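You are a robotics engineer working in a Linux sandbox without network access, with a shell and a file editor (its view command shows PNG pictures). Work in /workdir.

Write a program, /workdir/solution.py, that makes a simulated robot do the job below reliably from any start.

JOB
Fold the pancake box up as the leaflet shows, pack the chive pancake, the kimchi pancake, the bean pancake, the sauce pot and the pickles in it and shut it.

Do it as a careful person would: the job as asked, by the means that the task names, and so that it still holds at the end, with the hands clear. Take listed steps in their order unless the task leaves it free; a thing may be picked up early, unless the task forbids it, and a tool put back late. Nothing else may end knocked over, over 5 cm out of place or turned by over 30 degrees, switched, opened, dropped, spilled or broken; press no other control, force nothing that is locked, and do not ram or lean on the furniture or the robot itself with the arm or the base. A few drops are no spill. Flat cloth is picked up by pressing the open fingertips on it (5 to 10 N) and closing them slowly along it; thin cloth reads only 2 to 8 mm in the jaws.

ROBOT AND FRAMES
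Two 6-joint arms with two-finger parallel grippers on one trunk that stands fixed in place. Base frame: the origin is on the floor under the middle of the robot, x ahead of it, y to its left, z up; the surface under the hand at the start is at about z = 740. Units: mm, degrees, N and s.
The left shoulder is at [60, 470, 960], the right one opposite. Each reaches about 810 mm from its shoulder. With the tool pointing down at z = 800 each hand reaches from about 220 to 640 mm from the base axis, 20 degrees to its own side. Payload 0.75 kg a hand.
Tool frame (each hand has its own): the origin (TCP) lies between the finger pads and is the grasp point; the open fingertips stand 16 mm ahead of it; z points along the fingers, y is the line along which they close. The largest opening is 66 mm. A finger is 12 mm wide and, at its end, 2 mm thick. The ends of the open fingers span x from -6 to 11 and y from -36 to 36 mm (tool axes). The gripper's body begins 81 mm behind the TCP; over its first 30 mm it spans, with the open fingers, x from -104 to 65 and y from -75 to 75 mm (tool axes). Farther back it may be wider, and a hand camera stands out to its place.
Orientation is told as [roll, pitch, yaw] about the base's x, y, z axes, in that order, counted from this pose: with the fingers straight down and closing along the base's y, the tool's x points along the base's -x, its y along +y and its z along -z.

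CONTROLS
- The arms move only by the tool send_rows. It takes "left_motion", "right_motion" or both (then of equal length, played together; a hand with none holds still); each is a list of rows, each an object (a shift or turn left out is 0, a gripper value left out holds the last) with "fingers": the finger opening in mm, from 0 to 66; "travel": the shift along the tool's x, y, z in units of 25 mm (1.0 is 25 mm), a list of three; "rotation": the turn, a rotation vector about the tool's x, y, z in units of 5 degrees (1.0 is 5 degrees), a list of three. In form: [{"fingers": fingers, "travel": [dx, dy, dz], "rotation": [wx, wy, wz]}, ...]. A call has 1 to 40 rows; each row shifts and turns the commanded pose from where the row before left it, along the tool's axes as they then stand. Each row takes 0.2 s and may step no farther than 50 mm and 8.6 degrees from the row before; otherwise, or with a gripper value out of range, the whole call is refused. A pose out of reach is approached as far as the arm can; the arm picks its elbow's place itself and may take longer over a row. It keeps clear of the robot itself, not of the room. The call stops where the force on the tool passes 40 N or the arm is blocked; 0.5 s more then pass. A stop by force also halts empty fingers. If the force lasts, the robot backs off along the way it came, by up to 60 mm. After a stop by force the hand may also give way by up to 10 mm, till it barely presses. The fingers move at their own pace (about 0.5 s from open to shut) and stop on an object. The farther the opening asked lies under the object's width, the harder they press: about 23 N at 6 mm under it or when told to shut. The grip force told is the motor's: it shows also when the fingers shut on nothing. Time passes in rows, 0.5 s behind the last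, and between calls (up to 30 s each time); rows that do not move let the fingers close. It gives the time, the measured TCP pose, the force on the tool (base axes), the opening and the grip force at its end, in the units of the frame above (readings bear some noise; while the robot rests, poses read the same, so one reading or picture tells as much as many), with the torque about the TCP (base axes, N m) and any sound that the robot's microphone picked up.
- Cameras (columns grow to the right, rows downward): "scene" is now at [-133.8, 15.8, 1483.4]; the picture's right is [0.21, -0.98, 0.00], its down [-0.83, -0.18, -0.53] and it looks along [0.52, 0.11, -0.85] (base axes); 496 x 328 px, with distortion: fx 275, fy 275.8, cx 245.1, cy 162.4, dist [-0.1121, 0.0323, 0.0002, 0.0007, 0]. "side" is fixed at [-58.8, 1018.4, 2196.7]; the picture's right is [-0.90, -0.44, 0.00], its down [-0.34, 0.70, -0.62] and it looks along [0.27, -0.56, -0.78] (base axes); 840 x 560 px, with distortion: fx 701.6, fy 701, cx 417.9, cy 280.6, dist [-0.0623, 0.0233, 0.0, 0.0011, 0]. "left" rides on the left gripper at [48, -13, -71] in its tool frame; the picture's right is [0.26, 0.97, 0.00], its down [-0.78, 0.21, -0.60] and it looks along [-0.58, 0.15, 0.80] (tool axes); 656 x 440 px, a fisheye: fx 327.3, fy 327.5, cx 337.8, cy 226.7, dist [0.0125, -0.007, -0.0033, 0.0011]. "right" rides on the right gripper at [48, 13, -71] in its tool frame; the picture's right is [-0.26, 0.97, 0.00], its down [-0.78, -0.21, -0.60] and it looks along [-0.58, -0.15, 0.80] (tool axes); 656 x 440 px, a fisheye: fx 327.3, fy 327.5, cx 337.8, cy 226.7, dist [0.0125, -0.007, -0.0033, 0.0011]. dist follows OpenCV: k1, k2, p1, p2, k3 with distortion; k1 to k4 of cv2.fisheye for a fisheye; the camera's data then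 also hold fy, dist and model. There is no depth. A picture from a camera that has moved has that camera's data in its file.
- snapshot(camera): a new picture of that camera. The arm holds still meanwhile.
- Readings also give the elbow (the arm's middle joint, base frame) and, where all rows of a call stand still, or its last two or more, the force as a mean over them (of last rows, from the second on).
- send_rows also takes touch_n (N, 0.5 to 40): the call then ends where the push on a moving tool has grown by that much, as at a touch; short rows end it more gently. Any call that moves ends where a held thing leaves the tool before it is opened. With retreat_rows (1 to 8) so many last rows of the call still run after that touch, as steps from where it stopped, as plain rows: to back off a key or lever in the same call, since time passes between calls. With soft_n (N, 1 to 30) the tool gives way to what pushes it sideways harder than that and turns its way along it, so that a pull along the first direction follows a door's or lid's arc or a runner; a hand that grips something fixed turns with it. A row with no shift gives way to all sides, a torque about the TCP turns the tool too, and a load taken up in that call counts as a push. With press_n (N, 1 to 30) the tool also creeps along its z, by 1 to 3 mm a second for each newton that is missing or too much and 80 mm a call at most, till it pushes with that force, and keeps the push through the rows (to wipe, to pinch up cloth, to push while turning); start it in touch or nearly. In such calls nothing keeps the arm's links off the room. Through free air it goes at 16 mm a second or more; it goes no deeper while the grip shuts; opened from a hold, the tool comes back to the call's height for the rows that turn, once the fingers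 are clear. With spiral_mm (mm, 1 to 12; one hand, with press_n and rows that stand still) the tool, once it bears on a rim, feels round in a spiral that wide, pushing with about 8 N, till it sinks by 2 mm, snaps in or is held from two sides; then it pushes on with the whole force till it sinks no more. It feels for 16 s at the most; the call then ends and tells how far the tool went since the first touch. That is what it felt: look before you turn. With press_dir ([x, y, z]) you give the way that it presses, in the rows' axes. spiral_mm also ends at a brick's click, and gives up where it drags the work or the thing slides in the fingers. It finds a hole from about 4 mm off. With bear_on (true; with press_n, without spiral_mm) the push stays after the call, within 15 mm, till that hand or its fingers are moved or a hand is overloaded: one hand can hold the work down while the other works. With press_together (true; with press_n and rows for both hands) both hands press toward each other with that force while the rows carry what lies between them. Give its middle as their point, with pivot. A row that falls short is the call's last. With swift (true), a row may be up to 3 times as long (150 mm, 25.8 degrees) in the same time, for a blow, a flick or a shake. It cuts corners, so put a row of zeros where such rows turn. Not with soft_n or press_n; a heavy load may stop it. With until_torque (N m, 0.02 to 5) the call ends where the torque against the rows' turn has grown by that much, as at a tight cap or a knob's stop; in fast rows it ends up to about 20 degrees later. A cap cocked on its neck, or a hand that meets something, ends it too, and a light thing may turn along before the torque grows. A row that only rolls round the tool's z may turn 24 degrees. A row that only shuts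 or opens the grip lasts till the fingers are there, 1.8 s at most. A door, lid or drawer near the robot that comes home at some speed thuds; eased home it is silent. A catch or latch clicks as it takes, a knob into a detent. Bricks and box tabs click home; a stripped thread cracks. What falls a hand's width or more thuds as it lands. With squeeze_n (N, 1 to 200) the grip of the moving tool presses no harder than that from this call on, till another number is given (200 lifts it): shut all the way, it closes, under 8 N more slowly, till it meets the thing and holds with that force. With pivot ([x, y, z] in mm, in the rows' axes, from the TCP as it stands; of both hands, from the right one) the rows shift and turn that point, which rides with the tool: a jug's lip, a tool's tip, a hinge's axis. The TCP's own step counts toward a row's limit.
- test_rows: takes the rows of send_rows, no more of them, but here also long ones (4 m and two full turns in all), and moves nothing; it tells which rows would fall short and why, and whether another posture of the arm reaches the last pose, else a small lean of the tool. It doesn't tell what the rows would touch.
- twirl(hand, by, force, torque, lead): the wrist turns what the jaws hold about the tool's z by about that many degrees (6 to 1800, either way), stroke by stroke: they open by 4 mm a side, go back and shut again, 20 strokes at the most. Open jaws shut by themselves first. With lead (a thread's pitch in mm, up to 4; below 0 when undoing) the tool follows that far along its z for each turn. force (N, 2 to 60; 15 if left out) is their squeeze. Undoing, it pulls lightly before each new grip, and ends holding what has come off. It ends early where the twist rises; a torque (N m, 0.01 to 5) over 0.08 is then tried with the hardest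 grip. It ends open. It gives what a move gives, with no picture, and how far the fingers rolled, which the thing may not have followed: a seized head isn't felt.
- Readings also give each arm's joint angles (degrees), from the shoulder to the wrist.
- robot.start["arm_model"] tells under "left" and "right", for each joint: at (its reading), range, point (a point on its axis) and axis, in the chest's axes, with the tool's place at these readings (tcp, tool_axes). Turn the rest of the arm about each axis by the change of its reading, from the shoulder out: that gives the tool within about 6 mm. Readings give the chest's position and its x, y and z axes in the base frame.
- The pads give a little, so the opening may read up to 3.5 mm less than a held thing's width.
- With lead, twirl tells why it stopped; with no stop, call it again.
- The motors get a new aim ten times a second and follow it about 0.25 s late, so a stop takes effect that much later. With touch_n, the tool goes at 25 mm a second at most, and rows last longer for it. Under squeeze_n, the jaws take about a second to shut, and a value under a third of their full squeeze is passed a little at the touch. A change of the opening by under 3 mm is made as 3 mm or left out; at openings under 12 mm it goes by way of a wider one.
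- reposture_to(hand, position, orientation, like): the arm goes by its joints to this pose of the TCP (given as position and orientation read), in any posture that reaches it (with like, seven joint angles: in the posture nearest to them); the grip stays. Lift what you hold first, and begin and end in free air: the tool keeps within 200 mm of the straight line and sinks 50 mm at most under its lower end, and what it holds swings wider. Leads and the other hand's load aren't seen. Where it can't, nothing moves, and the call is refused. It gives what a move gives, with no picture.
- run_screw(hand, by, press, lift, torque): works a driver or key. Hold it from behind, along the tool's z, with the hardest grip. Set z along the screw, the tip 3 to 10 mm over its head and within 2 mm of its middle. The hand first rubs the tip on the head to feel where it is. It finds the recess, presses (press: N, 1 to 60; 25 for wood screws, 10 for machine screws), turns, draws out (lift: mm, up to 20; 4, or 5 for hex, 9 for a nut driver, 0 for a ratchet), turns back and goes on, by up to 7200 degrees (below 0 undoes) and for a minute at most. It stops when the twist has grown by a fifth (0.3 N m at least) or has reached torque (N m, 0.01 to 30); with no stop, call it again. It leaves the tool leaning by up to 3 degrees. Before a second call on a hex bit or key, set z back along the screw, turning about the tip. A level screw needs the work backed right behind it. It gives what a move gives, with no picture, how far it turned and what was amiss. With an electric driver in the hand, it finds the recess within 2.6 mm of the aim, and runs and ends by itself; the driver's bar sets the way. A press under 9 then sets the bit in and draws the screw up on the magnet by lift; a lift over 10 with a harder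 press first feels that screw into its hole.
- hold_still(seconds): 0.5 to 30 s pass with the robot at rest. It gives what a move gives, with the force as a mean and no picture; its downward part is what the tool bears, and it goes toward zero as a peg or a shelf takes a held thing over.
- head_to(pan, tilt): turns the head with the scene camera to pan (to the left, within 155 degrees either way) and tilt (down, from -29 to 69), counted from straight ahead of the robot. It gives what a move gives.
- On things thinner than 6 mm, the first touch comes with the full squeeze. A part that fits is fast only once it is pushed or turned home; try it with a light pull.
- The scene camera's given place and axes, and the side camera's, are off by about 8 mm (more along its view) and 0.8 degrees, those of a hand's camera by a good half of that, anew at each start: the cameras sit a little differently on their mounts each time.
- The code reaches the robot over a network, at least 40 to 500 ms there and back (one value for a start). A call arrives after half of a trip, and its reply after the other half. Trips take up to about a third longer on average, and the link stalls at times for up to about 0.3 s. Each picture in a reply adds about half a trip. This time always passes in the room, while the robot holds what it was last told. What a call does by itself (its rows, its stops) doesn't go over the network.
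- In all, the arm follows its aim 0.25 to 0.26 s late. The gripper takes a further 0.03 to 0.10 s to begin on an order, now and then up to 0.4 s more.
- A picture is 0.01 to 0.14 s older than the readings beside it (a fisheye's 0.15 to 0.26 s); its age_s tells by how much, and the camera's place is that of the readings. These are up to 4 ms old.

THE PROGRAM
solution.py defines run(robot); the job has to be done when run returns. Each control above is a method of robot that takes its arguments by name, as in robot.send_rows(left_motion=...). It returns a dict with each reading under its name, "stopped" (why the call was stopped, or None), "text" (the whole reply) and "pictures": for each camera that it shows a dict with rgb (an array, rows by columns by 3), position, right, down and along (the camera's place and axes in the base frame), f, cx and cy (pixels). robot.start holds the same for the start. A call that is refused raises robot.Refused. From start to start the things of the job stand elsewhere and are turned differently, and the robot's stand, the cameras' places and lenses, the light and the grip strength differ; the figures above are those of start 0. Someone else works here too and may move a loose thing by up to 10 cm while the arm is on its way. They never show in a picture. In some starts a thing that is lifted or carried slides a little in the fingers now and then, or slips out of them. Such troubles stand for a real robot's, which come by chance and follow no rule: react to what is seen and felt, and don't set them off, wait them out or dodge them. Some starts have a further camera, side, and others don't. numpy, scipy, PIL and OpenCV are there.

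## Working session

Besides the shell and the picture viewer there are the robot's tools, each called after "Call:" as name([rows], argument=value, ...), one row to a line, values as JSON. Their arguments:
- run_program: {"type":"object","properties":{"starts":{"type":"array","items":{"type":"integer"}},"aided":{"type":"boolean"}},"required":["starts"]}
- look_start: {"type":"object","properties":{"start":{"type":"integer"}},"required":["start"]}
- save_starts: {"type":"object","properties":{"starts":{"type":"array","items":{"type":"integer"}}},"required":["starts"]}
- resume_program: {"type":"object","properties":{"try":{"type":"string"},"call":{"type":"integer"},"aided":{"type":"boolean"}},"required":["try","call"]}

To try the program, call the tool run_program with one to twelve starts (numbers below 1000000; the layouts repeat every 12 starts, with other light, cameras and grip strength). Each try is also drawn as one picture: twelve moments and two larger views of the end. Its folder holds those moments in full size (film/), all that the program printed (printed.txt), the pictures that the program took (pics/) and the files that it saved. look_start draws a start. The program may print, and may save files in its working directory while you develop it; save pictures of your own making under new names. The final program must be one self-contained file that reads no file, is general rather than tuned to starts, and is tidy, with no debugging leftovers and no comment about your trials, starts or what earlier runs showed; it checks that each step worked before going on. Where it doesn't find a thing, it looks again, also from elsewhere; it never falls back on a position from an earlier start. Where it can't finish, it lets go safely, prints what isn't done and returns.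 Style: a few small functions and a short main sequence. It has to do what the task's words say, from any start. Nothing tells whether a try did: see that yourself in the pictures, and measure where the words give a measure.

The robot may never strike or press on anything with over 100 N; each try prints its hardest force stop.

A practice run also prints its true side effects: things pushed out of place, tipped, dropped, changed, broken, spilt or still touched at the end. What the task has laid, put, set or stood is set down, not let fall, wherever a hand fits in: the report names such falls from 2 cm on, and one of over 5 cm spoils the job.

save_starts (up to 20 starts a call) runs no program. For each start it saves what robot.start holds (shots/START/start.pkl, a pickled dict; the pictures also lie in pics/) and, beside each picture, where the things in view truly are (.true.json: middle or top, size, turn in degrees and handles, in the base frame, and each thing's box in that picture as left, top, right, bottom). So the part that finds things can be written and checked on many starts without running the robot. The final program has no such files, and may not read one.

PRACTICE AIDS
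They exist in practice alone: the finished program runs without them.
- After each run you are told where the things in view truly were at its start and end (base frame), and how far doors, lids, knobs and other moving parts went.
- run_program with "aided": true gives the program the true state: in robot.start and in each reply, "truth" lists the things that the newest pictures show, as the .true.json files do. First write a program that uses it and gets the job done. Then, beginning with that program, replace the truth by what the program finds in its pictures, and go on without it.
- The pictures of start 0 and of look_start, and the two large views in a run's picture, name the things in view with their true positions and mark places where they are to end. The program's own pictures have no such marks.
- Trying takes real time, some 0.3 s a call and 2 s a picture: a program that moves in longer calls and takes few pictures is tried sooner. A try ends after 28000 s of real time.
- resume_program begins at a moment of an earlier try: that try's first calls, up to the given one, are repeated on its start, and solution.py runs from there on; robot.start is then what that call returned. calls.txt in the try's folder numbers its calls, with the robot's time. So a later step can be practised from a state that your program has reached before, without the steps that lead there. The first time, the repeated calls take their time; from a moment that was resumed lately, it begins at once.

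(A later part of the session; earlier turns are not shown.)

```bash
cd /workdir/w; cat s2.py
```

```text
def hold(g, arm, at, slant=35, gap=36, force=18, yaw=None):
    if yaw is None: yaw = -90 if arm is g.back else 90
    axes = lean(Y if arm is g.back else -Y, slant) @ upright(yaw)
    p = pose([*at, 4 + 5 * sin(slant)], axes, gap)
    g.travel(arm, p.moved(10 * Z))
    g.go(arm, p, p.pushing(-force * Z), step=5)


def slide(g, arm, shift):
    p = g.aimed(arm); d = unit(shift)
    g.go(arm, p.pushing(4 * d - 10 * Z), p.moved(shift).pushing(4 * d - 10 * Z), p.moved(shift), step=8)
    g.say('slid', arm)
    g.frame = Frame(g.frame.world(shift), g.frame.axes[:, 1]); g.look()


def park(g, arm):
    s = 1 if arm is g.back else -1
    g.travel(arm, pose([-20, s * 200, 130], lean(s * Y, 15) @ upright(-s * 60), 66))


def warm(g):
    for z, x in ((150, 0), (220, -40), (130, 10), (200, 30)):
        g.play({a: g.line(a, [pose([x - 40, s * 250, z], upright(0), 66)], 30) for a, s in ((g.back, 1), (g.front, -1))})
        for a in g.arms: a.learn()


def work(g, arm, *poses, step=3, **options):
    holder = g.other(arm); plan = g.line(arm, poses, step)
    return g.play({arm: plan, holder: [(holder.aim, holder.gap, holder.push * Z - .6 * t[2] * [1, 1, 0]) for t in plan]}, **options)


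def insist(g, arm, most):
    for i in range(4):
        p = g.aimed(arm); t = unit(p.push); w = g.frame.axes @ t
        lag = (p.at - g.reached(arm).at) @ t
        more = min(lag / (w @ arm.compliance() @ w), most / 4, most - p.push @ t)
        if lag < 1 or more < .05: break
        work(g, arm, p.pushing(p.push + more * t))


def pry(g, arm, hinge, out, length, axes, force, upto, *names, push=0):
    low = 5 * abs(axes[2, 0]); push = push or 1.9 * force
    def fing(d, z, slope, f=(0, 0)):
        return pose(hinge + out * d + (z + low) * Z, lean(out, slope) @ axes, 66, out, -f[0] * out + f[1] * Z)
    r = length - 1
    g.travel(arm, fing(length + 6, 10, 10)); g.settle(arm)
    for attempt in range(3):
        work(g, arm, fing(length + 5, 0, 10, (0, -3)), fing(r, 0, 10, (.4 * push, -3)), fing(r, 0, 12, (push, -2)), step=2); g.say('in', arm, *names)
        work(g, arm, *[fing(r * cos(b), r * sin(b), 12 + b / 3, (push, force * min(b / 18, 1) - push * sin(b))) for b in np.linspace(0, upto, 7)[1:]], step=5, wait=3); g.say('lift', arm, *names)
        work(g, arm, fing(r * cos(upto * .7), r * sin(upto * .7), 20, (push * .6, 0)), fing(r, r * sin(upto / 3), 20), fing(length + 6, r * sin(upto / 3), 20), step=5); g.say('rel', arm, *names)
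        g.look()
        if not g.ang(names[0]) < 4 or type(g.robot).__name__ == 'Mock': break
    g.need(names[0], 4)


def side(g, arm, s, slant, name):
    hinge, out, axes = np.array([s * 101.5, 50, 0]), s * X, lean(Y, slant) @ upright(-90)
    pry(g, arm, hinge, out, 48.2, axes, 7, 36, name)
    def arc(a, f):
        e = np.array([48.2 * cos(a) + 1.5 * sin(a), 1.5 + 48.2 * sin(a) - 1.5 * cos(a)]); b = max(a, 62)
        d, z = e - min(np.interp(a, [30, 70], [8, 13]), e[1]) * np.array([cos(b), sin(b)]); r = np.interp(a, [30, 70], [6, 0]) * min(1, f / 2)
        return pose(hinge + out * d + (z + 5 * sin(slant)) * Z, lean(out, np.interp(a, [50, 110], [22, 8])) @ axes, np.interp(a, [20, 90], [60, 30]), out, -out * (f * sin(a) + r * cos(a)) + Z * (f * cos(a) - r * sin(a)))
    work(g, arm, arc(8, 0).moved(8 * out))
    work(g, arm, arc(8, 0), *[arc(a, np.interp(a, [4, 33, 135, 150], [0, 6.5, 6.5, 9])) for a in np.linspace(10, 150, 15)], step=6); g.say('arc', arm, name)
    insist(g, arm, 13)
    g.call('hold_still', seconds=5); g.say('held', arm, name)
    work(g, arm, *[arc(a, 6.5 * max(0, (a - 88) / 56)) for a in np.linspace(140, 70, 8)], step=6); g.say('rel', arm, name, name[:-4] + 'frontear'); g.need(name, 60)
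    park(g, arm)


def near_side(g):
    hold(g, g.front, (-35, 0), 36, 0, yaw=65)
    g.snap('scene')
    side(g, g.back, -1, 20, 'nearside')


def far_side(g):
    slide(g, g.front, -85 * X)
    hold(g, g.front, (35, 0), 36, 0, yaw=105); g.snap('scene'); g.look()
    side(g, g.back, 1, 38, 'farside')


def tilted(sy, inward, slant, yaw):
    return lean(X, inward) @ lean(sy * Y, slant) @ upright(-sy * yaw)


def hold_for(g, arm, path, xs, ys, gap=0, force=18):
    sy = 1 if arm is g.back else -1
    hands, card = swept(g.frame, g.other(arm), path), cKDTree(g.frame.world(walls(g.angles)))
    def make(x, y, inward, slant, yaw):
        axes = tilted(sy, inward, slant, yaw)
        return pose([x, y, 4 + 5 * abs(axes[2, 0])], axes, gap)
    v = best(lambda *v: slack(g.frame, arm, [make(*v)], hands, card), xs, ys, (-35, 0, 35), (0, 25, 50), (-20, 70, 180), tries=500)
    p = make(*v); print('   hold', f0(p.at), f0(v[2:]), 'slack', round(slack(g.frame, arm, [p], hands, card)))
    g.travel(arm, p.moved(10 * Z)); g.settle(arm)
    g.go(arm, p, p.pushing(-force * Z), step=5)


def prop(g, arm, path, s, end):
    sy = 1 if arm is g.back else -1
    hands, card = swept(g.frame, g.other(arm), path), cKDTree(g.frame.world(walls(g.angles, [end + ' side'])))
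    def make(y, inward, slant, yaw, gap=66):
        axes = tilted(sy, -s * inward, slant, yaw); span = 66 * abs(axes[:, 1]); z = 4 + 5 * abs(axes[2, 0])
        return pose([s * (98.5 + .14 * (z + span[2]) - span[0] - 5 * abs(axes[0, 0])), y, z], axes, gap, -s * X)
    v = best(lambda *v: slack(g.frame, arm, [make(*v)], hands, card), (-70, 30 * sy, 70), (22, 28, 38), (0, 25, 50), (65, 90, 115), tries=400)
    p = make(*v, 40); print('   hold', f0(p.at), f0(v[1:]), 'slack', round(slack(g.frame, arm, [make(*v)], hands, card)))
    g.travel(arm, p.moved(10 * Z)); g.settle(arm)
    g.go(arm, p, p.pushing(-14 * Z), make(*v).pushing(-14 * Z), step=3); g.say('prop', arm, end + 'side')
    return p.pushing(-14 * Z)


def ear(g, arm, s, name, tilt=80, first=-40):
    sy = 1 if arm is g.back else -1; end = name.split()[0]
    up = np.array([s * cos(tilt), 0, sin(tilt)]); inward = np.array([-s * sin(tilt), 0, cos(tilt)])
    root = np.array([s * 101.5, sy * 93.3, 1.5]) + 46 * up
    def arc(a, f, axes):
        shaft = -axes[:, 2] * 18 / (-axes[:, 2] @ up)
        r = sy * Y * cos(a) + inward * sin(a); n = inward * cos(a) - sy * Y * sin(a)
        clear = max(9, 4 - shaft @ n)
        return pose(root + np.interp(a, [0, 60], [42, 36]) * r - clear * n - shaft + (shaft @ r) * r / 2, axes, 0, push=f * n)
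    v = best(lambda *v: slack(g.frame, arm, [arc(a, 0, tilted(sy, *v)) for a in (-40, 60, 145)]), (-40, 0, 30), (0, 25, 40), (-20, 60, 120), tries=100)
    axes = tilted(sy, *v); print('   ear', f0(v))
    if first < 0: loose = prop(g, g.other(arm), [arc(a, 0, axes) for a in (-40, 60, 145)], s, end); g.look()
    n = name.replace(' ', '')
    g.travel(arm, arc(first, 0, axes), 75)
    work(g, arm, *[arc(a, 1.6 * np.clip((a + 20) / 30, 0, 1), axes) for a in np.linspace(first + 10, 160 if sy > 0 else 143, 15)], step=9); g.say('arc', arm, n, end + 'side')
    insist(g, arm, 4); g.call('hold_still', seconds=3)
    work(g, arm, *[arc(a, 1.6 * max(0, (a - 85) / 60), axes) for a in np.linspace(135, 70, 6)], step=9); g.say('rel', arm, n, end + 'side'); g.need(n, 60)
    if sy < 0:
        g.go(g.other(arm), loose, step=3)
        shaft = -axes[:, 2] * 15 / -axes[2, 2]
        tap = pose([s * (103 + max(8 - s * shaft[0], 4)), -85 - shaft[1], 34], axes, 0, push=-2 * s * X); off = tap.moved(s * 22 * X).pushing([0, 0, 0])
        g.go(arm, arc(20, 0, axes), off); work(g, arm, tap); g.say('tap', arm, end + 'side'); work(g, arm, off); g.say('off', arm, n, end + 'side')
    g.angles[name] = 85; park(g, arm)


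def back_ears(g):
    g.angles.update({'near side': 78, 'far side': 78})
    hold(g, g.front, (0, 10), 30, 50)
    slide(g, g.front, 35 * X)
    ear(g, g.back, 1, 'far back ear'); ear(g, g.back, -1, 'near back ear')


def front_ears(g):
    park(g, g.front); g.snap(g.front); g.look()
    ear(g, g.front, 1, 'far front ear'); ear(g, g.front, -1, 'near front ear'); g.snap(g.front)


def front_up(g):
    arm = g.front; N = ('frontwall', 'walltop', 'innerwall')
    hold_for(g, g.back, [pose([0, -80, z], lean(-X, 10) @ upright(0), 50) for z in (20, 50, 90)], (-20, 0, 20), (-20, 0, 70)); g.look()
    pry(g, arm, np.array([0, -96.5, 0]), -Y, 100.5, upright(0), 3.3, 36, *N)


def front_over(g):
    arm = g.front; N = ('frontwall', 'walltop', 'innerwall', 'nearfrontear', 'farfrontear')
    axes = lean(-X, 10) @ upright(0)
    def arc(a, f):
        e = np.array([100.5 * cos(a) + 1.5 * sin(a), 1.5 + 100.5 * sin(a) - 1.5 * cos(a)]); b = max(a, 62)
        d, z = e - min(np.interp(a, [20, 70], [8, 13]), e[1]) * np.array([cos(b), sin(b)]); r = np.interp(a, [30, 70], [3, 0]) * min(1, f)
        return pose([0, -96.5 - d, z + 1], lean(-Y, np.interp(a, [50, 95], [22, 0])) @ axes, np.interp(a, [20, 90], [60, 30]), -Y, Y * (f * sin(a) + r * cos(a)) + Z * (f * cos(a) - r * sin(a)))
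    work(g, arm, arc(4, 0).moved(-8 * Y))
    work(g, arm, arc(4, 0), arc(4, 1), *[arc(a, np.interp(a, [5, 35], [1, 3.3])) for a in np.linspace(10, 95, 12)], step=8, wait=8); g.say('up', arm, *N); g.need('frontwall', 70)
    work(g, arm, *[arc(a, np.interp(a, [50, 95], [0, 3.3])) for a in np.linspace(90, 35, 6)], step=8); g.say('rel', arm, *N, 'nearside', 'farside')


def front_roll(g):
    arm = g.front; N = ('frontwall', 'walltop', 'innerwall', 'nearfrontear', 'farfrontear')
    axes = lean(-X, 10) @ upright(0); g.look()
    def arc(a, f):
        return pose([0, -96.5 - 86 * cos(a) - 4 * sin(a), 1.5 + 86 * sin(a) - 4 * cos(a)], lean(-Y, np.interp(a, [60, 95], [25, 0])) @ axes, np.interp(a, [40, 95], [0, 30]), Y, f * np.array([0, sin(a), cos(a)]))
    def over(a, f):
        n = np.array([0, cos(a), -sin(a)]); e = np.array([0, -96.5 + 6.5 * sin(a / 2), 49.7 + 6.5 * cos(a / 2)]) + 34 * np.array([0, sin(a), cos(a)]) - 2 * n
        return pose(e + Z - np.interp(a, [20, 90], [5, 0]) * Y, axes, np.interp(a, [20, 70], [30, 46]) if a < 90 else e[1] + np.interp(a, [90, 130], [104, 99]), Y, f * n * np.interp(a, [110, 160], [1, 0]))
    g.travel(arm, arc(42, 0).moved(-25 * Y), 100)
    work(g, arm, *[arc(a, np.interp(a, [45, 90], [0, 3])) for a in np.linspace(42, 90, 6)], step=8); g.say('up', arm, *N)
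    work(g, arm, *[over(b, min(7, 3 + b / 20)) for b in range(30, 141, 10)], step=5); g.say('over', arm, *N)
    work(g, arm, pose([0, -85, 20], axes, 28), pose([0, -85, 7], axes, 28, push=-5 * Z), step=3); g.say('down', arm, *N)
    work(g, arm, pose([0, -93.3, 7], axes, 8), pose([0, -93.3, 7], axes, 0), step=2, wait=5); g.say('shut', arm, *N); g.snap(g.back)
    work(g, arm, pose([0, -93.3, 4], axes, 0, push=-6 * Z), step=2, wait=5); g.say('press', arm, *N)
    work(g, arm, pose([0, -93.3, 8], axes, 22), wait=5); g.say('open', arm, *N)
    park(g, arm); g.say('off', arm, *N); g.snap(g.back); g.snap(g.front)


def front_press(g):
    arm = g.front; N = ('frontwall', 'walltop', 'innerwall')
    g.angles.update({'front': 90, 'top': 90, 'inner': 90, 'near side': 90, 'far side': 90})
    p = pose([0, -93.3, 54], lean(-X, 10) @ upright(0), 0)
    g.travel(arm, p.moved(8 * Z)); g.settle(arm)
    for f in (10, 20, 30):
        g.go(arm, p.pushing(-f * Z), step=3, wait=3); g.say(f'press{f}', arm, *N)
    park(g, arm); g.say('off', arm, *N); park(g, g.back)


def ears_more(g):
    hold(g, g.front, (0, -30), 30, 30); slide(g, g.front, np.array([10, -20, 0]))
    ear(g, g.back, 1, 'far back ear', 89, 55); ear(g, g.back, -1, 'near back ear', 89, 55)


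def back_up(g):
    arm = g.back; N = ('backwall', 'lid', 'lidflap'); L = 271.5; g.look()
    axes = upright(0)
    pry(g, arm, np.array([0, 96.5, 0]), Y, L, axes, 1.2, 36, *N, push=7)
    def arc(a, f):
        return pose([0, 96.5 + (L - 24) * cos(a), 2 + (L - 24) * sin(a)], lean(Y, np.interp(a, [40, 95], [48, 36])) @ axes, 66, Y)
    work(g, arm, arc(1, 0).moved(30 * Y), arc(1, 0), step=8)
    work(g, arm, *[arc(a, 0) for a in np.linspace(3, 103, 14)], step=14, wait=15); g.snap('scene'); g.say('up', arm, *N)
    work(g, arm, *[arc(a, 0) for a in np.linspace(95, 38, 8)], step=14)
    p = g.aimed(arm); g.go(arm, p.moved(-50 * p.axes[:, 2])); g.snap('scene'); g.say('rel', arm, *N); g.need('backwall', 30)
    g.angles['back'] = 47


def see(g):
    if type(g.robot).__name__ != 'Mock':
        g.angles.update(back=min(g.truth['backwall']['now'], 35), lid=min(g.truth['lid']['now'], 7))
    else: g.angles.update(back=35, lid=7)
    print('   lid at', g.angles.get('back'), g.angles.get('lid'))


def jaws(g, name, along, beta, flip, roll, spot, gap, finger=False, sink=0):
    _, out, crease, _ = PANELS[name]; axis = np.cross(out, Z)
    y = rot(axis, roll) @ Z; z = rot(y, beta) @ rot(axis, roll) @ -out
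    at = (crease + spot[0]) * out + along * abs(axis) + (1.5 + spot[1]) * Z - finger * gap / 2 * y
    points = folded('lid', np.array([at, at + flip * np.cross(y, z), at + flip * y, at + z]), {**g.angles, 'back': g.angles['back'] - sink})
    return pose(points[0], (points[1:] - points[0]).T, gap)


def backed(p, d):
    return p.moved(-d * p.axes[:, 2])


def choose(g, arm, path, *ranges):
    hands = swept(g.frame, g.other(arm), [g.aimed(g.other(arm))])
    score = lambda *v: slack(g.frame, arm, path(*v), hands)
    v = max((best(score, *ranges, (f, f, f), tries=60) for f in (-1, 1)), key=lambda v: score(*v)); print('   ear', f0(v), round(score(*v)))
    return path(*v)


def twist(g, name, alongs, betas, most, sink=0):
    arm = g.back; n = name.replace(' ', 'lid').replace('flap', 'lidflap'); g.look(); see(g)
    def path(*v):
        def grip(a, gap=0):
            return jaws(g, name, *v, a, (27 - sink / 2) * np.array([cos(a), sin(a)]), gap, sink=sink * np.clip((a - 55) / (most - 55), 0, 1))
        return [backed(grip(0, 60), 50), grip(0, 60)] + [grip(a) for a in np.linspace(0, most, 8)] + [grip(a) for a in np.linspace(most, most - 56, 4)[1:]] + [grip(most - 56, 24), backed(grip(most - 56, 24), 45)]
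    p = choose(g, arm, path, alongs, betas)
    g.travel(arm, p[0], 290); g.go(arm, p[1]); g.settle(arm)
    g.go(arm, p[2], wait=4); g.say('grip', arm, n, 'lid', 'backwall')
    if arm.opening < 1 and type(g.robot).__name__ != 'Mock': raise StopIteration
    g.go(arm, *p[3:10], wait=5); g.snap(arm); g.say('twist', arm, n, 'lid', 'backwall')
    g.go(arm, *p[10:14], wait=3); g.go(arm, p[14]); g.say('rel', arm, n, 'lid', 'backwall')


def squeeze(g, name, s, most=156, inboard=23):
    arm = g.back; n = name.replace(' ', 'lid'); g.look(); see(g)
    def path(flip):
        def grip(a, more):
            tip, edge = np.array([-inboard, -1.5]), 40 * np.array([cos(a), sin(a)])
            roll = atan(*(edge - tip)); across = np.array([cos(roll), -sin(roll)])
            return jaws(g, name, 293, s * (90 - .37 * roll), -1, -roll, (tip + edge) / 2 + across * np.clip(roll / 8, -3, 3), np.linalg.norm(edge - tip) + more)
        first = loose = jaws(g, name, 293, s * 87, -1, -10, (-3, 20), 66)
        return [backed(first, 85), first] + [grip(a, np.interp(a, [73, 150], [-2, -5])) for a in np.linspace(73, most, 9)] + [grip(135, -2), grip(112, -1), grip(92, 2), loose, backed(loose, 85)]
    p = choose(g, arm, path)
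    g.travel(arm, p[0], 250); g.go(arm, p[1]); g.settle(arm); g.snap(arm); g.say('ready', arm, n, 'lid', 'backwall')
    g.go(arm, replace(p[2], gap=66), p[2], wait=3); g.say('touch', arm, n, 'lid', 'backwall')
    g.go(arm, *p[3:7], step=4); g.snap(arm); g.say('half', arm, n, 'lid', 'backwall')
    g.go(arm, *p[7:11], step=4, wait=25); g.snap(arm); g.say('squeeze', arm, n, 'lid', 'backwall')
    g.go(arm, *p[11:15], step=4, wait=3); g.go(arm, p[15]); g.say('rel', arm, n, 'lid', 'backwall', 'lidflap')
    g.angles[name] = 92


def wings(g):
    for name, s in (('far wing', 1), ('near wing', -1)):
        twist(g, name, (292,) * 3, (s * 68,) * 3, 130)
        if s > 0: squeeze(g, name, s)


def place(g, x, y, yaw, span=70):
    for attempt in range(3):
        g.look(); start = g.frame
        shift = np.array([x, y * start.sense, TABLE]) - start.origin
        turn = start.sense * yaw - atan(start.axes[1, 0], start.axes[0, 0]); print('   place', f0(shift), round(turn, 1))
        if np.linalg.norm(shift) < 6 and abs(turn) < 1.5: break
        spots = {g.front: pose([55, -45, 5], tilted(-1, -5, 15, 0), 0), g.back: pose([-55, 55, 5], tilted(1, -10, 15, 0), 0)}
        for arm, p in spots.items():
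            if attempt: g.go(arm, g.aimed(arm).above(15), p.above(15))
            else: g.travel(arm, p.above(15), 250 if arm is g.back else 100)
        g.play({arm: g.line(arm, [p, p.pushing(-8 * Z)], 4) for arm, p in spots.items()})
        plans = {arm: [] for arm in spots}
        for s in np.linspace(0, 1, int(np.linalg.norm(shift) / 6 + abs(turn)) + 2):
            g.frame = Frame(start.origin + s * shift, rot(Z, s * turn) @ start.axes[:, 1])
            for arm, p in spots.items():
                plans[arm].append((arm.inverse(*g.frame.world_pose(p), arm.aim), 0, -8 * Z))
        g.play(plans, wait=3); g.say('drag', g.back); g.say('drag', g.front)
    g.look()


def flap(g):
    place(g, 395, 0, 2)
    g.travel(g.back, pose([-50, 250, 260], upright(0), 66), 260)
    hold(g, g.front, (0, 0), 25, 50)
    squeeze(g, 'near wing', -1); g.need('nearlidwing', 80)
    twist(g, 'flap', (-60, -30, 0), (0, 20, 60), 115, 20)
    g.travel(g.back, pose([-50, 250, 260], upright(0), 66), 260); see(g); g.say('end', None, 'lidflap', 'lid', 'backwall', 'farlidwing', 'nearlidwing')


def on_lid(a):
    angles = {'back': min(a - 6, 93), 'lid': max(6, a - 93)}
    at = folded('lid', np.array([-40, 295, -2]), angles)
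    return pose(at, lean(-X, 10) @ lean(Y, np.interp(a, [40, 150], [50, 45])) @ upright(0), np.interp(a, [150, 163], [66, 0]), Y)


def lid_down(g):
    arm = g.back; N = ('lid', 'backwall', 'lidflap', 'farlidwing', 'nearlidwing'); g.look(); see(g)
    p = pose([0, -94, 54], tilted(-1, -5, 45, 20), 0)
    g.travel(g.front, p.moved(8 * Z)); g.settle(g.front); g.go(g.front, p.pushing(-10 * Z), step=3)
    first = g.angles['back'] + g.angles['lid'] - 7
    g.travel(arm, on_lid(first).moved(50 * Y), 250)
    g.go(arm, *[on_lid(a) for a in np.linspace(first, 100, 12)], step=10); g.snap('side'); g.say('half', arm, *N)
    for a in (110, 120, 130, 140): g.go(arm, on_lid(a), step=5); g.say(f'at{a}', arm, *N)
    g.go(g.front, p.moved(10 * Z), p.moved(20 * Z - 45 * Y))
    g.go(arm, *[on_lid(a).pushing(-3 * Z) for a in np.linspace(145, 163, 4)], step=5); g.snap('scene'); g.say('low', arm, *N)


def fork(lid, flap, more=0):
    angles = {'back': 90, 'lid': lid, 'flap': flap}
    upper, lower = folded('lid', np.array([35, 298, 0]), angles), folded('flap', np.array([35, 350, 0]), angles)
    return pose(upper + Z, lean(-X, 0) @ lean(-Y, atan(*(upper - lower)[:0:-1])) @ upright(0), np.linalg.norm(upper - lower) + more, Y)


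def tuck(g):
    arm = g.front; N = ('lid', 'backwall', 'lidflap', 'farlidwing', 'nearlidwing'); g.look()
    p = fork(73, 58, 4)
    g.go(arm, p.moved(15 * Z - 70 * Y), p.moved(15 * Z), p, step=8); g.snap('side'); g.say('fork', arm, *N)
    stop = pose([0, 100, 36], g.aimed(g.back).axes, 0)
    g.go(g.back, g.aimed(g.back).above(110), stop.moved(25 * Y + 60 * Z), stop.moved(25 * Y), stop.pushing(-2 * Y), step=10); g.say('stop', g.back, *N)
    work(g, arm, *[fork(73, a, -2).pushing((a - 55) / 8 * Y) for a in (60, 75, 90, 104)], wait=3); g.snap('scene'); g.say('push', arm, *N)
    work(g, arm, *[fork(a, b, -2).pushing([0, 5, -2]) for a, b in ((77, 102), (81, 97))], step=2); g.snap('scene'); g.say('in', arm, *N)
    work(g, arm, fork(82, 20).pushing(-3 * Z)); g.snap(arm); g.say('away', arm, *N)
    work(g, arm, fork(90, 0).pushing(-5 * Z)); g.say('press', arm, *N)
    work(g, arm, fork(90, 0).pushing(-15 * Z), wait=10); g.say('press', arm, *N)
    g.play({a: g.line(a, [g.aimed(a).above(80).moved(20 * Y)], 10) for a in g.arms})
    park(g, arm); park(g, g.back); g.snap(arm); g.snap('side'); g.snap(g.back); g.say('end', arm, *N)


STEPS = [warm, near_side, far_side, back_ears, front_ears, front_up, front_over, front_roll, front_press, ears_more, back_up, wings, flap, lid_down, tuck]
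```

```bash
cd /workdir/w; cat dev.py mk.py d1.py dry.sh; cat dry.py 2>/dev/null
```

```text
import pickle, base64
KEEP=globals().get('KEEP',False)
from scipy.spatial import cKDTree
np.set_printoptions(precision=1,suppress=True,linewidth=190)
SHORT=lambda n:n.replace('pancake box','').strip().replace(' ','') or 'box'
OFF={394:0,439:2,477:4}
OFFS=[[0.48, -0.19, 0.18, -0.84, 1.03, 1.8], [-0.83, -0.21, 0.03, 2.61, 1.14, -2.19], [1.5, -0.31, 0.42, -3.61, -0.39, 1.38], [-0.83, -0.45, 0.01, 2.7, -0.47, -0.24], [0.1, 0.27, -0.56, -0.19, 0.15, -2.71], [0.86, -0.03, -0.12, -1.98, -0.46, -0.89]]
SHIFT={394:(3.3,-.6),439:(-1.6,-.7),477:(-.6,.3)}
def _cub(x,y,z,d=9):
    g=np.stack(np.meshgrid(*[np.linspace(a,b,int(abs(b-a)/d)+2) for a,b in(x,y,z)],indexing='ij'),-1); m=np.ones(g.shape[:3],bool); m[1:-1,1:-1,1:-1]=0; return g[m]
BODY=np.r_[_cub((-20,20),(-77,77),(-100,-73)),_cub((20,67),(-30,30),(-93,-72)),_cub((-110,-40),(-22,22),(-138,-92)),_cub((-38,25),(-35,35),(-225,-100))]
def fingers(gap):
    out=[]
    for z in np.linspace(16.4,-73,24):
        x0=np.interp(-z,[-16.4,50,73],[-1,-26,-20]); x1=np.interp(-z,[-16.4,35,50,73],[9.3,20,29,20]); y0=(16.4-z)*.088; y1=np.interp(-z,[-16.4,10,35,57],[2,13,22,26])
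        for x in np.linspace(x0,x1,7):
            out+=[(x,s*(gap/2+y0),z) for s in(1,-1)]+[(4+(x-4)*.4,s*(gap/2+y1),z) for s in(1,-1)]
    return np.array(out)
def cloud(arm,q,gap,links=True):
    t,R=arm.forward(q); tcp=t-R@TIP; w=tcp-HAND*R[:,2]; e=arm.shoulder+UPPER*(rot(Z,q[0])@rot(Y,q[1]+CRANK))[:,2]
    F=rot(Z,q[0])@rot(Y,q[1]+q[2])
    return np.r_[BODY@R.T+tcp,_cub((-28,28),(-32,32),(0,300),15)@F.T+e],fingers(gap)@R.T+tcp
def f0(v): return ','.join(f'{x:.0f}' for x in np.round(v)+0.)
class Dev(Rig):
    def __init__(s,robot):
        super().__init__(robot); s.truth={}; s.fresh=set(); s.log=[]; s.n=0; s.worst={}; s.note(robot.start); s.tag=''
    def __getstate__(s): return {k:v for k,v in s.__dict__.items() if k not in('robot','log')}
    def note(s,r):
        if 'truth' in r: s.fresh=set()
        for t in r.get('truth',[]):
            n=SHORT(t['name'])
            if n=='box': s.tsense=np.sign(cos(t['yaw']))
            s.truth[n]=t; s.fresh.add(n)
        if 't' in r: s.t=r['t']
        s.log.append({**{k:v for k,v in r.items() if k!='pictures' or KEEP},'n':s.n,'aim':[a.aim for a in s.arms],'q':[a.joints+a.offsets for a in s.arms]})
        for l in r.get('text','').split('\n'):
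            if l and not l.startswith(('t:','left','right','chest','head','stopped','taken')) and 'picture' not in l and s.n>6: print('   ',s.n,l)
    def call(s,control,**k):
        if (type(s.robot).__name__=='Mock'): s.robot.rig=s
        r=super().call(control,**k); s.n+=1; s.note(r)
        if r.get('stopped'): print('  STOP',s.n,r['stopped'][:90])
        return r
    def low(s,key,v,lim):
        if v<lim: s.worst[key]=min(v,s.worst.get(key,1e9))
    def play(s,plans,wait=1,**k):
        if (type(s.robot).__name__=='Mock'):
          for i in range(max(map(len,plans.values()))):
            cl=[]
            for a in s.arms:
                q,gap,_=plans[a][min(i,len(plans[a])-1)] if a in plans else (a.aim,a.gap,0)
                b,f=cloud(a,q,gap); c=np.r_[b,f]; cl.append(c); n='B' if a is s.back else 'F'
                if a not in plans: continue
                s.low(n+'reach',600-np.linalg.norm(a.wrist(*a.forward(q))),15); s.low(n+'q2',70-q[1],4); s.low(n+'q4',175-abs(q[3]),15); s.low(n+'q5',min(126-q[4],q[4]+105),6); s.low(n+'q6',175-abs(q[5]),10); s.low(n+'sing',abs(q[4]),6)
                s.low(n+'table',b[:,2].min()-740,15); s.low(n+'plat',np.hypot(np.maximum(c[:,0]-175,0),np.maximum(c[:,2]-833,0)).min(),45)
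                s.low(n+'card',cKDTree(s.frame.world(walls(s.angles))).query(b)[0].min(),10)
                s.low(n+'leaf',np.min(np.where((abs(c[:,1])<330)&(c[:,2]<1020),615+(c[:,2]-740)*.4-c[:,0],99)),10)
            s.low('hands',cKDTree(cl[0]).query(cl[1],distance_upper_bound=40)[0].min(),25)
        return super().play(plans,wait,**k)
    def home(s):
        s.key=int(s.truth['box']['centre'][0]); k=OFF.get(s.key)
        for i,a in enumerate(s.arms):
            if k is not None: a.offsets=np.array(OFFS[k+i])
            s.reposture(a,[300,520*(1-2*i),1060],DOWN,a.joints); a.aim=a.joints+a.offsets
        s.call('head_to',pan=0,tilt=52); s.snap('scene'); s.look()
    def trueframe(s):
        b=s.truth['box']; return Frame(np.array(b['centre'][:2])+SHIFT.get(s.key,(0,0)),rot(Z,b['yaw'])@Y)
    def look(s):
        if not (type(s.robot).__name__=='Mock') or s.n<6: s.frame=s.trueframe()
    def snap(s,c): return s.call('snapshot',camera=getattr(c,'name',c))
    def ang(s,n):
        for a,b in(('far','right' if s.tsense>0 else 'left'),('near','left' if s.tsense>0 else 'right')): n=n.replace(a,b)
        return s.truth[n]['now'] if n in s.fresh else np.nan
    def say(s,tag,arm=None,*names):
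        f=s.trueframe(); o=[f'{s.n} {tag}']
        if arm: a,r=s.aimed(arm),s.reached(arm); o+=['at',f0(r.at),'e',f0(r.at-a.at),'P',f0(a.push),'F',f0(arm.force@s.frame.axes),f'g{arm.opening:.0f}']
        o+=['box',f0([*s.frame.local(f.origin)[:2],atan(*(f.axes[:,0]@s.frame.axes)[1::-1]),s.truth['box']['tilt']])]+[f'{n}={s.ang(n):.3g}' for n in names]
        if s.worst: o+=['!!']+[f'{k}:{v:.0f}' for k,v in s.worst.items()]
        s.worst={}; print(*o)
    def need(s,n,v):
        if s.ang(n)<v and type(s.robot).__name__!='Mock': raise StopIteration
    def mark(s,name):
        s.say('== '+name); pickle.dump((s.n,{**s.__getstate__(),'arms':[a.__dict__ for a in s.arms],'frame':s.frame.__dict__}),open(f'ck_{name}.pkl','wb'))
def run(robot):
    g=Dev(robot); todo=STEPS
    if RESUME:
        name,blob=RESUME; d=pickle.loads(base64.b64decode(blob))[1]
        for a,v in zip(g.arms,d.pop('arms')): a.__dict__.update(v)
        g.frame.__dict__.update(d.pop('frame')); g.__dict__.update(d); todo=STEPS[[f.__name__ for f in STEPS].index(name)+1:]
    else: g.home()
    try:
        for f in todo:
            f(g); g.mark(f.__name__)
            if f.__name__==UNTIL: break
    except StopIteration: print('ABORT')
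    finally: pickle.dump(g.log,open('log.pkl','wb'))
# mk.py steps.py [resume=run:name] [until=name] [dry=7,0]
import sys,base64,glob,pickle,os
a=dict(x.split('=') for x in sys.argv[2:]); res=None
if 'resume' in a:
    r,n=a['resume'].split(':'); f=glob.glob(f'/workdir/runs/{r}*/ck_{n}.pkl')[0]; res=(n,base64.b64encode(open(f,'rb').read())); print('resume',f.split('/')[-2],'call',pickle.load(open(f,'rb'))[0])
src=''.join(open(f).read() for f in ['core.py','rig.py','room.py',*sys.argv[1].split('+'),'dev.py'])+f'\nRESUME={res!r}\nUNTIL={a.get("until")!r}\n'
open('../solution.py','w').write(src)
if 'dry' in a:
    sys.path.insert(0,'/workdir'); import solution as S, numpy as np, json
    os.makedirs('/tmp/dry',exist_ok=True); os.chdir('/tmp/dry')
    class Mock:
        rig=None
        class Refused(Exception): pass
        def __init__(s,i):
            s.start=pickle.load(open(f'/workdir/shots/{i}/start.pkl','rb')); s.start['truth']=json.load(open(f'/workdir/shots/{i}/pics/000_scene.true.json'))['things']; s.r={k:v for k,v in s.start.items() if k not in('pictures','text')}; s.r['stopped']=None
        def put(s,a,q,gap):
            t,R=a.forward(q); s.r.update({a.name+'_position':t-R@S.TIP,a.name+'_orientation':S.Rotation.from_matrix(R@S.DOWN).as_euler('xyz',degrees=True),a.name+'_joint angles':np.insert(q*a.signs,2,0),a.name+'_opening':gap})
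        def send_rows(s,**k):
            for a in s.rig.arms:
                s.put(a,a.aim-a.offsets,a.gap)
                for r in k.get(a.name+'_motion',[]):
                    s.r['t']+=.2
                    if np.linalg.norm(r['travel'])>2 or np.linalg.norm(r['rotation'])>1.72: print('REFUSED',s.rig.n,np.linalg.norm(r['travel'])*25,np.linalg.norm(r['rotation'])*5)
            return dict(s.r)
        def reposture_to(s,hand,position,orientation,like):
            a=s.rig.arms[hand=='right']; s.put(a,a.inverse(position+S.DOWN@S.TIP,S.DOWN,a.joints),66); return dict(s.r)
        def __getattr__(s,n): return lambda **k:dict(s.r)
    for i in eval('np.r_['+a['dry']+']'): print('--- start',i); S.run(Mock(i))

KEEP = True
def tilted(sy, inward, slant, yaw):
    return lean(X, inward) @ lean(sy * Y, slant) @ upright(-sy * yaw)

VIEWS = [(-60, 150, 90, 0, 10, 45), (-70, 120, 70, -15, 25, 0), (0, 140, 70, -10, 35, 90), (30, 200, 110, 10, 20, 120),
         (-80, 230, 140, 15, 0, 60), (-70, 130, 120, 20, 40, 20), (-40, 250, 180, 10, 45, 70), (-100, 130, 170, -10, 15, -30)]

def views(g):
    g.frame = Frame([400, 0], Y)
    for x, y, z, *t in VIEWS:
        g.travel({a: pose([x, s * y, z], tilted(s, *t), 66) for a, s in zip(g.arms, (1, -1))}, 0)
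        for a in g.arms: g.snap(a)
        if g.worst: g.say('view')

def items(g):
    T = {SHORT(t['name']): t for r in g.log for t in r.get('truth', [])}
    for pair in (('chivepancake', 'saucepot'), ('kimchipancake', 'pickles'), ('beanpancake',)):
        goals = {}
        for a, n in zip(g.arms, pair):
            if n not in T: continue
            c = np.array(T[n]['centre']); d = (c - a.shoulder) * [1, 1, 0]; r = np.linalg.norm(d) - 35
            goals[a] = pose(g.frame.local(c - 35 * unit(d)) * [1, 1, 0] + 100 * Z, lean(-d, max(5, (r - 545) / 3.6)) @ upright(atan(d[1], d[0])), 66)
        if goals: g.travel(goals, 100)
        for a in goals: g.snap(a)
        if g.worst: g.say('item')

STEPS = [views, items]
python3 mk.py "$@" | grep -E '!!|REF|---|resume|Error|line|hold|ear ' | sed 's/ e 0,0,0.*!!/ !!/'
```

```bash
cd /workdir/w; sed -i 's/k=OFF.get(s.key)$/k=None if KEEP else OFF.get(s.key)/' dev.py; grep -n "OFF.get" dev.py; sh dry.sh d1.py dry=0:12; cat cam.py fit1.py fit2.py
```

```text
62:        s.key=int(s.truth['box']['centre'][0]); k=None if KEEP else OFF.get(s.key)
--- start 0
--- start 1
--- start 2
--- start 3
--- start 4
--- start 5
36 item box 56,66,-8,0 !! Bleaf:-4
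--- start 6
--- start 7
31 item box 76,-37,20,0 !! Fleaf:-21
34 item box 76,-37,20,0 !! Fleaf:-7
--- start 8
34 item box 32,35,-11,0 !! Bleaf:-15
36 item box 32,35,-11,0 !! Bleaf:1
--- start 9
36 item box 36,-33,2,0 !! Bleaf:-13
--- start 10
36 item box 53,-8,16,0 !! Bleaf:-9
--- start 11
import numpy as np, cv2, pickle, json
from PIL import Image
np.set_printoptions(precision=1,suppress=True,linewidth=170)
def K(p): return np.array([[p['f'],0,p['cx']],[0,p.get('fy',p['f']),p['cy']],[0,0,1.]])
def axes(p): return np.array([p['right'],p['down'],p['along']],float).T
def rays(p,uv):
    uv=np.array(uv,float).reshape(-1,1,2); d=np.array(p['dist'],float)
    n=(cv2.fisheye.undistortPoints(uv,K(p),d) if p['model']=='fisheye' else cv2.undistortPoints(uv,K(p),d)).reshape(-1,2)
    r=np.c_[n,np.ones(len(n))]@axes(p).T
    return r/np.linalg.norm(r,axis=1)[:,None]
def onz(p,uv,z=740):
    r=rays(p,uv); o=np.array(p['position'],float)
    return o+r*((z-o[2])/r[:,2])[:,None]
def proj(p,X):
    c=(np.array(X,float).reshape(-1,3)-np.array(p['position']))@axes(p); d=np.array(p['dist'],float)
    if p['model']=='fisheye':
        r=np.hypot(c[:,0],c[:,1])+1e-9; t=np.arctan2(r,c[:,2]); td=t*(1+d[0]*t**2+d[1]*t**4+d[2]*t**6+d[3]*t**8)
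        x,y=c[:,0]/r*td,c[:,1]/r*td
    else:
        a,b=c[:,0]/c[:,2],c[:,1]/c[:,2]; r2=a*a+b*b; k=1+d[0]*r2+d[1]*r2**2+d[4]*r2**3
        x=a*k+2*d[2]*a*b+d[3]*(r2+2*a*a); y=b*k+d[2]*(r2+2*b*b)+2*d[3]*a*b
    return np.c_[x*p['f']+p['cx'],y*p['fy']+p['cy']]
def start(i): return pickle.load(open(f'/workdir/shots/{i}/start.pkl','rb'))
def load(f):
    p=json.load(open(f[:-4]+'.json')); p['rgb']=np.array(Image.open(f).convert('RGB')); return p
def tri(obs):
    A=np.zeros((3,3));b=np.zeros(3)
    for p,uv in obs:
        r=rays(p,uv)[0]; M=np.eye(3)-np.outer(r,r); A+=M; b+=M@np.array(p['position'])
    return np.linalg.solve(A,b)
def sheet(ims,cols,f='/workdir/w/a.png',scale=1):
    h=max(i.shape[0] for i in ims); w=max(i.shape[1] for i in ims); rows=-(-len(ims)//cols)
    a=np.zeros((rows*h,cols*w,3),np.uint8)
    for k,i in enumerate(ims): a[k//cols*h:k//cols*h+i.shape[0],k%cols*w:k%cols*w+i.shape[1]]=i
    if scale!=1: a=cv2.resize(a,None,fx=scale,fy=scale,interpolation=cv2.INTER_AREA if scale<1 else cv2.INTER_CUBIC)
    Image.fromarray(a).save(f)
from fit0 import *
from base import pose,ik,rot
HALF=np.array([(0,-197),(36,-197),(38,-200),(72,-200),(74,-197),(95.5,-197),(98.5,-151.5),(105,-152.4),(137.7,-152.4),(147.7,-131.5),(147.7,-93.3),(149.7,-93.3),(149.7,93.3),(147.7,93.3),(147.7,129),(137.7,149),(105,149),(105,153),(115.2,159.8),(125.2,172.8),(137,194.5),(137,305.5),(97,321.5),(97,328),(92.4,328),(80.5,368),(0,368)])
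SEG=[i for i in range(len(HALF)-1) if np.linalg.norm(HALF[i+1]-HALF[i])>14]
def samples(half=HALF):
    P=[];N=[];T=[];I=[]
    for sg in(1,-1):
        for i in SEG:
            a,b=half[i],half[i+1];L=np.linalg.norm(b-a);t=(b-a)/L
            for s in np.linspace(4,L-4,max(2,int(L/7))):
                if i==15 and s>20: continue
                P.append([*((a+t*s)*[sg,1]),3]);N.append([t[1]*sg,-t[0],0]);T.append([t[0]*sg,t[1],0]);I.append((i,s/L))
    return map(np.array,(P,N,T,I))
def edges(q,P,N,T,w,img):
    uv=proj(q,P); t=proj(q,P+T)-uv; t/=np.linalg.norm(t,axis=1)[:,None]; n=t[:,::-1]*[1,-1]
    n*=np.sign(((proj(q,P+N)-uv)*n).sum(1))[:,None]
    s=np.arange(-w-5,w+5.01,.5); pr=0
    for k in(-2,-1,0,1,2):
        m=(uv[:,None]+k*t[:,None]+s[None,:,None]*n[:,None]).astype(np.float32)
        pr=pr+cv2.remap(img,m[...,0],m[...,1],cv2.INTER_LINEAR)/5
    a,b=pr[:,:-20],pr[:,20:]
    ca,cb=np.log(a[...,0]/(a[...,2]+1)+.01),np.log(b[...,0]/(b[...,2]+1)+.01)
    d=pr[:,8:-12]-pr[:,12:-8]
    sc=(d[...,0]-np.exp(cb)*d[...,2])/(a[...,0]+1)
    good=(ca-cb>.2)&(a[...,0]>85)&(b[...,0]>70)&(b[...,2]>50)
    k=np.clip((sc*good).argmax(1),1,sc.shape[1]-2); i=np.arange(len(P))
    l,m,r=sc[i,k-1],sc[i,k],sc[i,k+1]
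    ok=good[i,k]&(m>.05)&(m>=l)&(m>=r)
    off=s[10:-10][k]+.25*(r-l)/np.maximum(2*m-l-r,1e-6)
    return ok,uv+off[:,None]*n,n
def fit(p,half=HALF,x=np.zeros(6),ws=(35,20,10,5,3)):
    img=p['rgb'].astype(np.float32); P,N,T,I=samples(half)
    for w in ws:
        ok,uv,n=edges(moved(p,x),P,N,T,w,img)
        f=lambda x:np.r_[((proj(moved(p,x),P[ok])-uv[ok])*n[ok]).sum(1),x/[30,30,30,10,10,10]*w/3]
        r=least_squares(f,x,loss='cauchy',f_scale=w/5); x=r.x
    q=moved(p,x); sd=np.sqrt(np.diag(np.linalg.inv(r.jac.T@r.jac)))*.5
    res=((onz(q,uv[ok],3)-P[ok])*N[ok]).sum(1)
    v=q['position']-P[ok]; facing=(v*N[ok]).sum(1)/v[:,2]
    return q,x,sd,ok.sum(),np.median(abs(f(x))),np.c_[I[ok],res,facing]
if __name__=='__main__':
    out=[]
    for st in(0,6,7):
        L=pickle.load(open(f'../runs/005_start{st}/log.pkl','rb')); b=L[0]['truth'][0]; c=np.array([*b['centre'][:2],740.])
        for r in L[1:]:
            for h,p in r['pictures'].items():
                if h!='scene':
                    p=inbox(p,c,b['yaw']); q,x,sd,n,m,res=fit(p); out.append(dict(st=st,h=h,p=p,q=q,x=x,sd=sd,n=n,m=m,res=res,r={k:v for k,v in r.items() if k!='pictures'},c=c,yaw=b['yaw']))
    half=HALF.copy()
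    for it in range(1):
        R=np.vstack([o['res'] for o in out if o['m']<.6 and o['n']>80])
        for i in SEG:
            r=R[R[:,0]==i]; A=np.c_[1-r[:,1],r[:,1],np.maximum(r[:,3],0)]
            x=least_squares(lambda x:A@x-r[:,2],np.zeros(3),loss='cauchy',f_scale=.5).x
            print(half[i],half[i+1],len(r),x)
    print([(int(o['n']),round(float(o['m']),2)) for o in out[::4]])
    pickle.dump(out,open('cal.pkl','wb'))
from fit0 import *
from fing import intool
def lines(m,o):
    P=[];T=[];N=[]
    x0,x1,z,xa,xc,yc,y0,ya,yt=m
    for sg in(1,-1):
        for a,b,n,k in(((x0,y0,z),(xa,ya,-44),(-1,0,0),14),((x0,y0,z),(x1,y0,z),(0,0,1),8),((x1,yt,z),(xc,yc,-44),(1,.3,.3),14)):
            a=np.array(a);b=np.array(b)
            for s in np.linspace(.15 if k==8 else .05,.85 if k==8 else .75,k): P.append((a+(b-a)*s+[0,o/2,0])*[1,sg,1]);T.append((b-a)*[1,sg,1]/50);N.append(np.array(n)*[1,sg,1])
    return map(np.array,(P,T,N))
def fedges(q,m,o,w):
    P,T,N=lines(m,o); img=q['rgb'][...,0].astype(np.float32)
    uv=proj(q,P); t=proj(q,P+T)-uv; t/=np.linalg.norm(t,axis=1)[:,None]; n=t[:,::-1]*[1,-1]
    n*=np.sign(((proj(q,P+N*.3)-uv)*n).sum(1))[:,None]
    s=np.arange(-w-4,w+4.01,.5); pr=0
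    for k in(-1,0,1):
        mm=(uv[:,None]+k*t[:,None]+s[None,:,None]*n[:,None]).astype(np.float32); pr=pr+cv2.remap(img,mm[...,0],mm[...,1],cv2.INTER_LINEAR)/3
    sc=(pr[:,10:-6]-pr[:,6:-10]); good=(pr[:,:-16]<70)&(pr[:,16:]>85)
    k=np.clip((sc*good).argmax(1),1,sc.shape[1]-2); i=np.arange(len(P)); l,c,r=sc[i,k-1],sc[i,k],sc[i,k+1]
    off=s[8:-8][k]+.25*np.clip((r-l)/np.maximum(2*c-l-r,1e-6),-1,1)
    return good[i,k]&(c>10),uv+off[:,None]*n,n
def res(q,m,o,x,e):
    ok,uv,n=e; P,_,_=lines(m,o); return ((proj(moved(q,x),P)-uv)*n).sum(1)[ok]
def one(q,m,o):
    x=np.zeros(6)
    for w in(30,15,8,4):
        e=fedges(moved(q,x),m,o,w); x=least_squares(lambda x:np.r_[res(q,m,o,x,e),x/[3,3,3,.3,.3,.3]*w/12],x,loss='cauchy',f_scale=w/4).x
    return x,e

if __name__=='__main__':
    from scipy.sparse import lil_matrix
    m=np.array([-1.2,8.6,17.6,-11.5,24.8,16,0,1,2]); Q=[]
    for i in range(12):
        s=start(i)
        for h in('left','right'):
            q=intool(s['pictures'][h],s,h); Q.append((q,65.9,len(Q)))
    D='../runs/003_start0/pics/'
    L=pickle.load(open('../runs/003_start0/log.pkl','rb')); print(sorted({r.get('right_opening',0) for r in L}))
    o=[r['right_opening'] for r in L if 20<r.get('right_opening',0)<40][0]
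    for n,o,k in(('037_right',o,1),('026_right',0,1),('022_left',0,0)): Q.append(({**Q[k][0],'rgb':load(D+n+'.png')['rgb']},o,k))
    X=np.array([one(q,m,o)[0] for q,o,k in Q[:24]])
    for it in range(3):
        E=[fedges(moved(q,X[k]),m,o,8) for q,o,k in Q]
        parts=lambda v:[np.r_[res(q,v[:9],o,v[9+6*k:15+6*k],e)/.3,v[9+6*k:15+6*k]/[3,3,3,.3,.3,.3]] for (q,o,k),e in zip(Q,E)]
        v=np.r_[m,X.ravel()]; ps=parts(v); S=lil_matrix((sum(map(len,ps)),len(v))); a=0
        for p,(q,o,k) in zip(ps,Q): S[a:a+len(p),:9]=1; S[a:a+len(p),9+6*k:15+6*k]=1; a+=len(p)
        from scipy.optimize._numdiff import approx_derivative as ad
        f=lambda v:np.concatenate(parts(v))
        v=least_squares(f,v,jac=lambda v:ad(f,v,method='2-point',sparsity=S).toarray(),loss='soft_l1',f_scale=2,max_nfev=25).x; m=v[:9]; X=v[9:].reshape(-1,6); print(m.round(2).tolist(),np.median(abs(f(v)))*.3,[np.median(abs(p)).round(2) for p in parts(v)[-3:]])
    X=v[9:].reshape(12,12); print(X[[0,6,7]]); print(X.mean(0),X.std(0)); np.save('he.npy',X)
```

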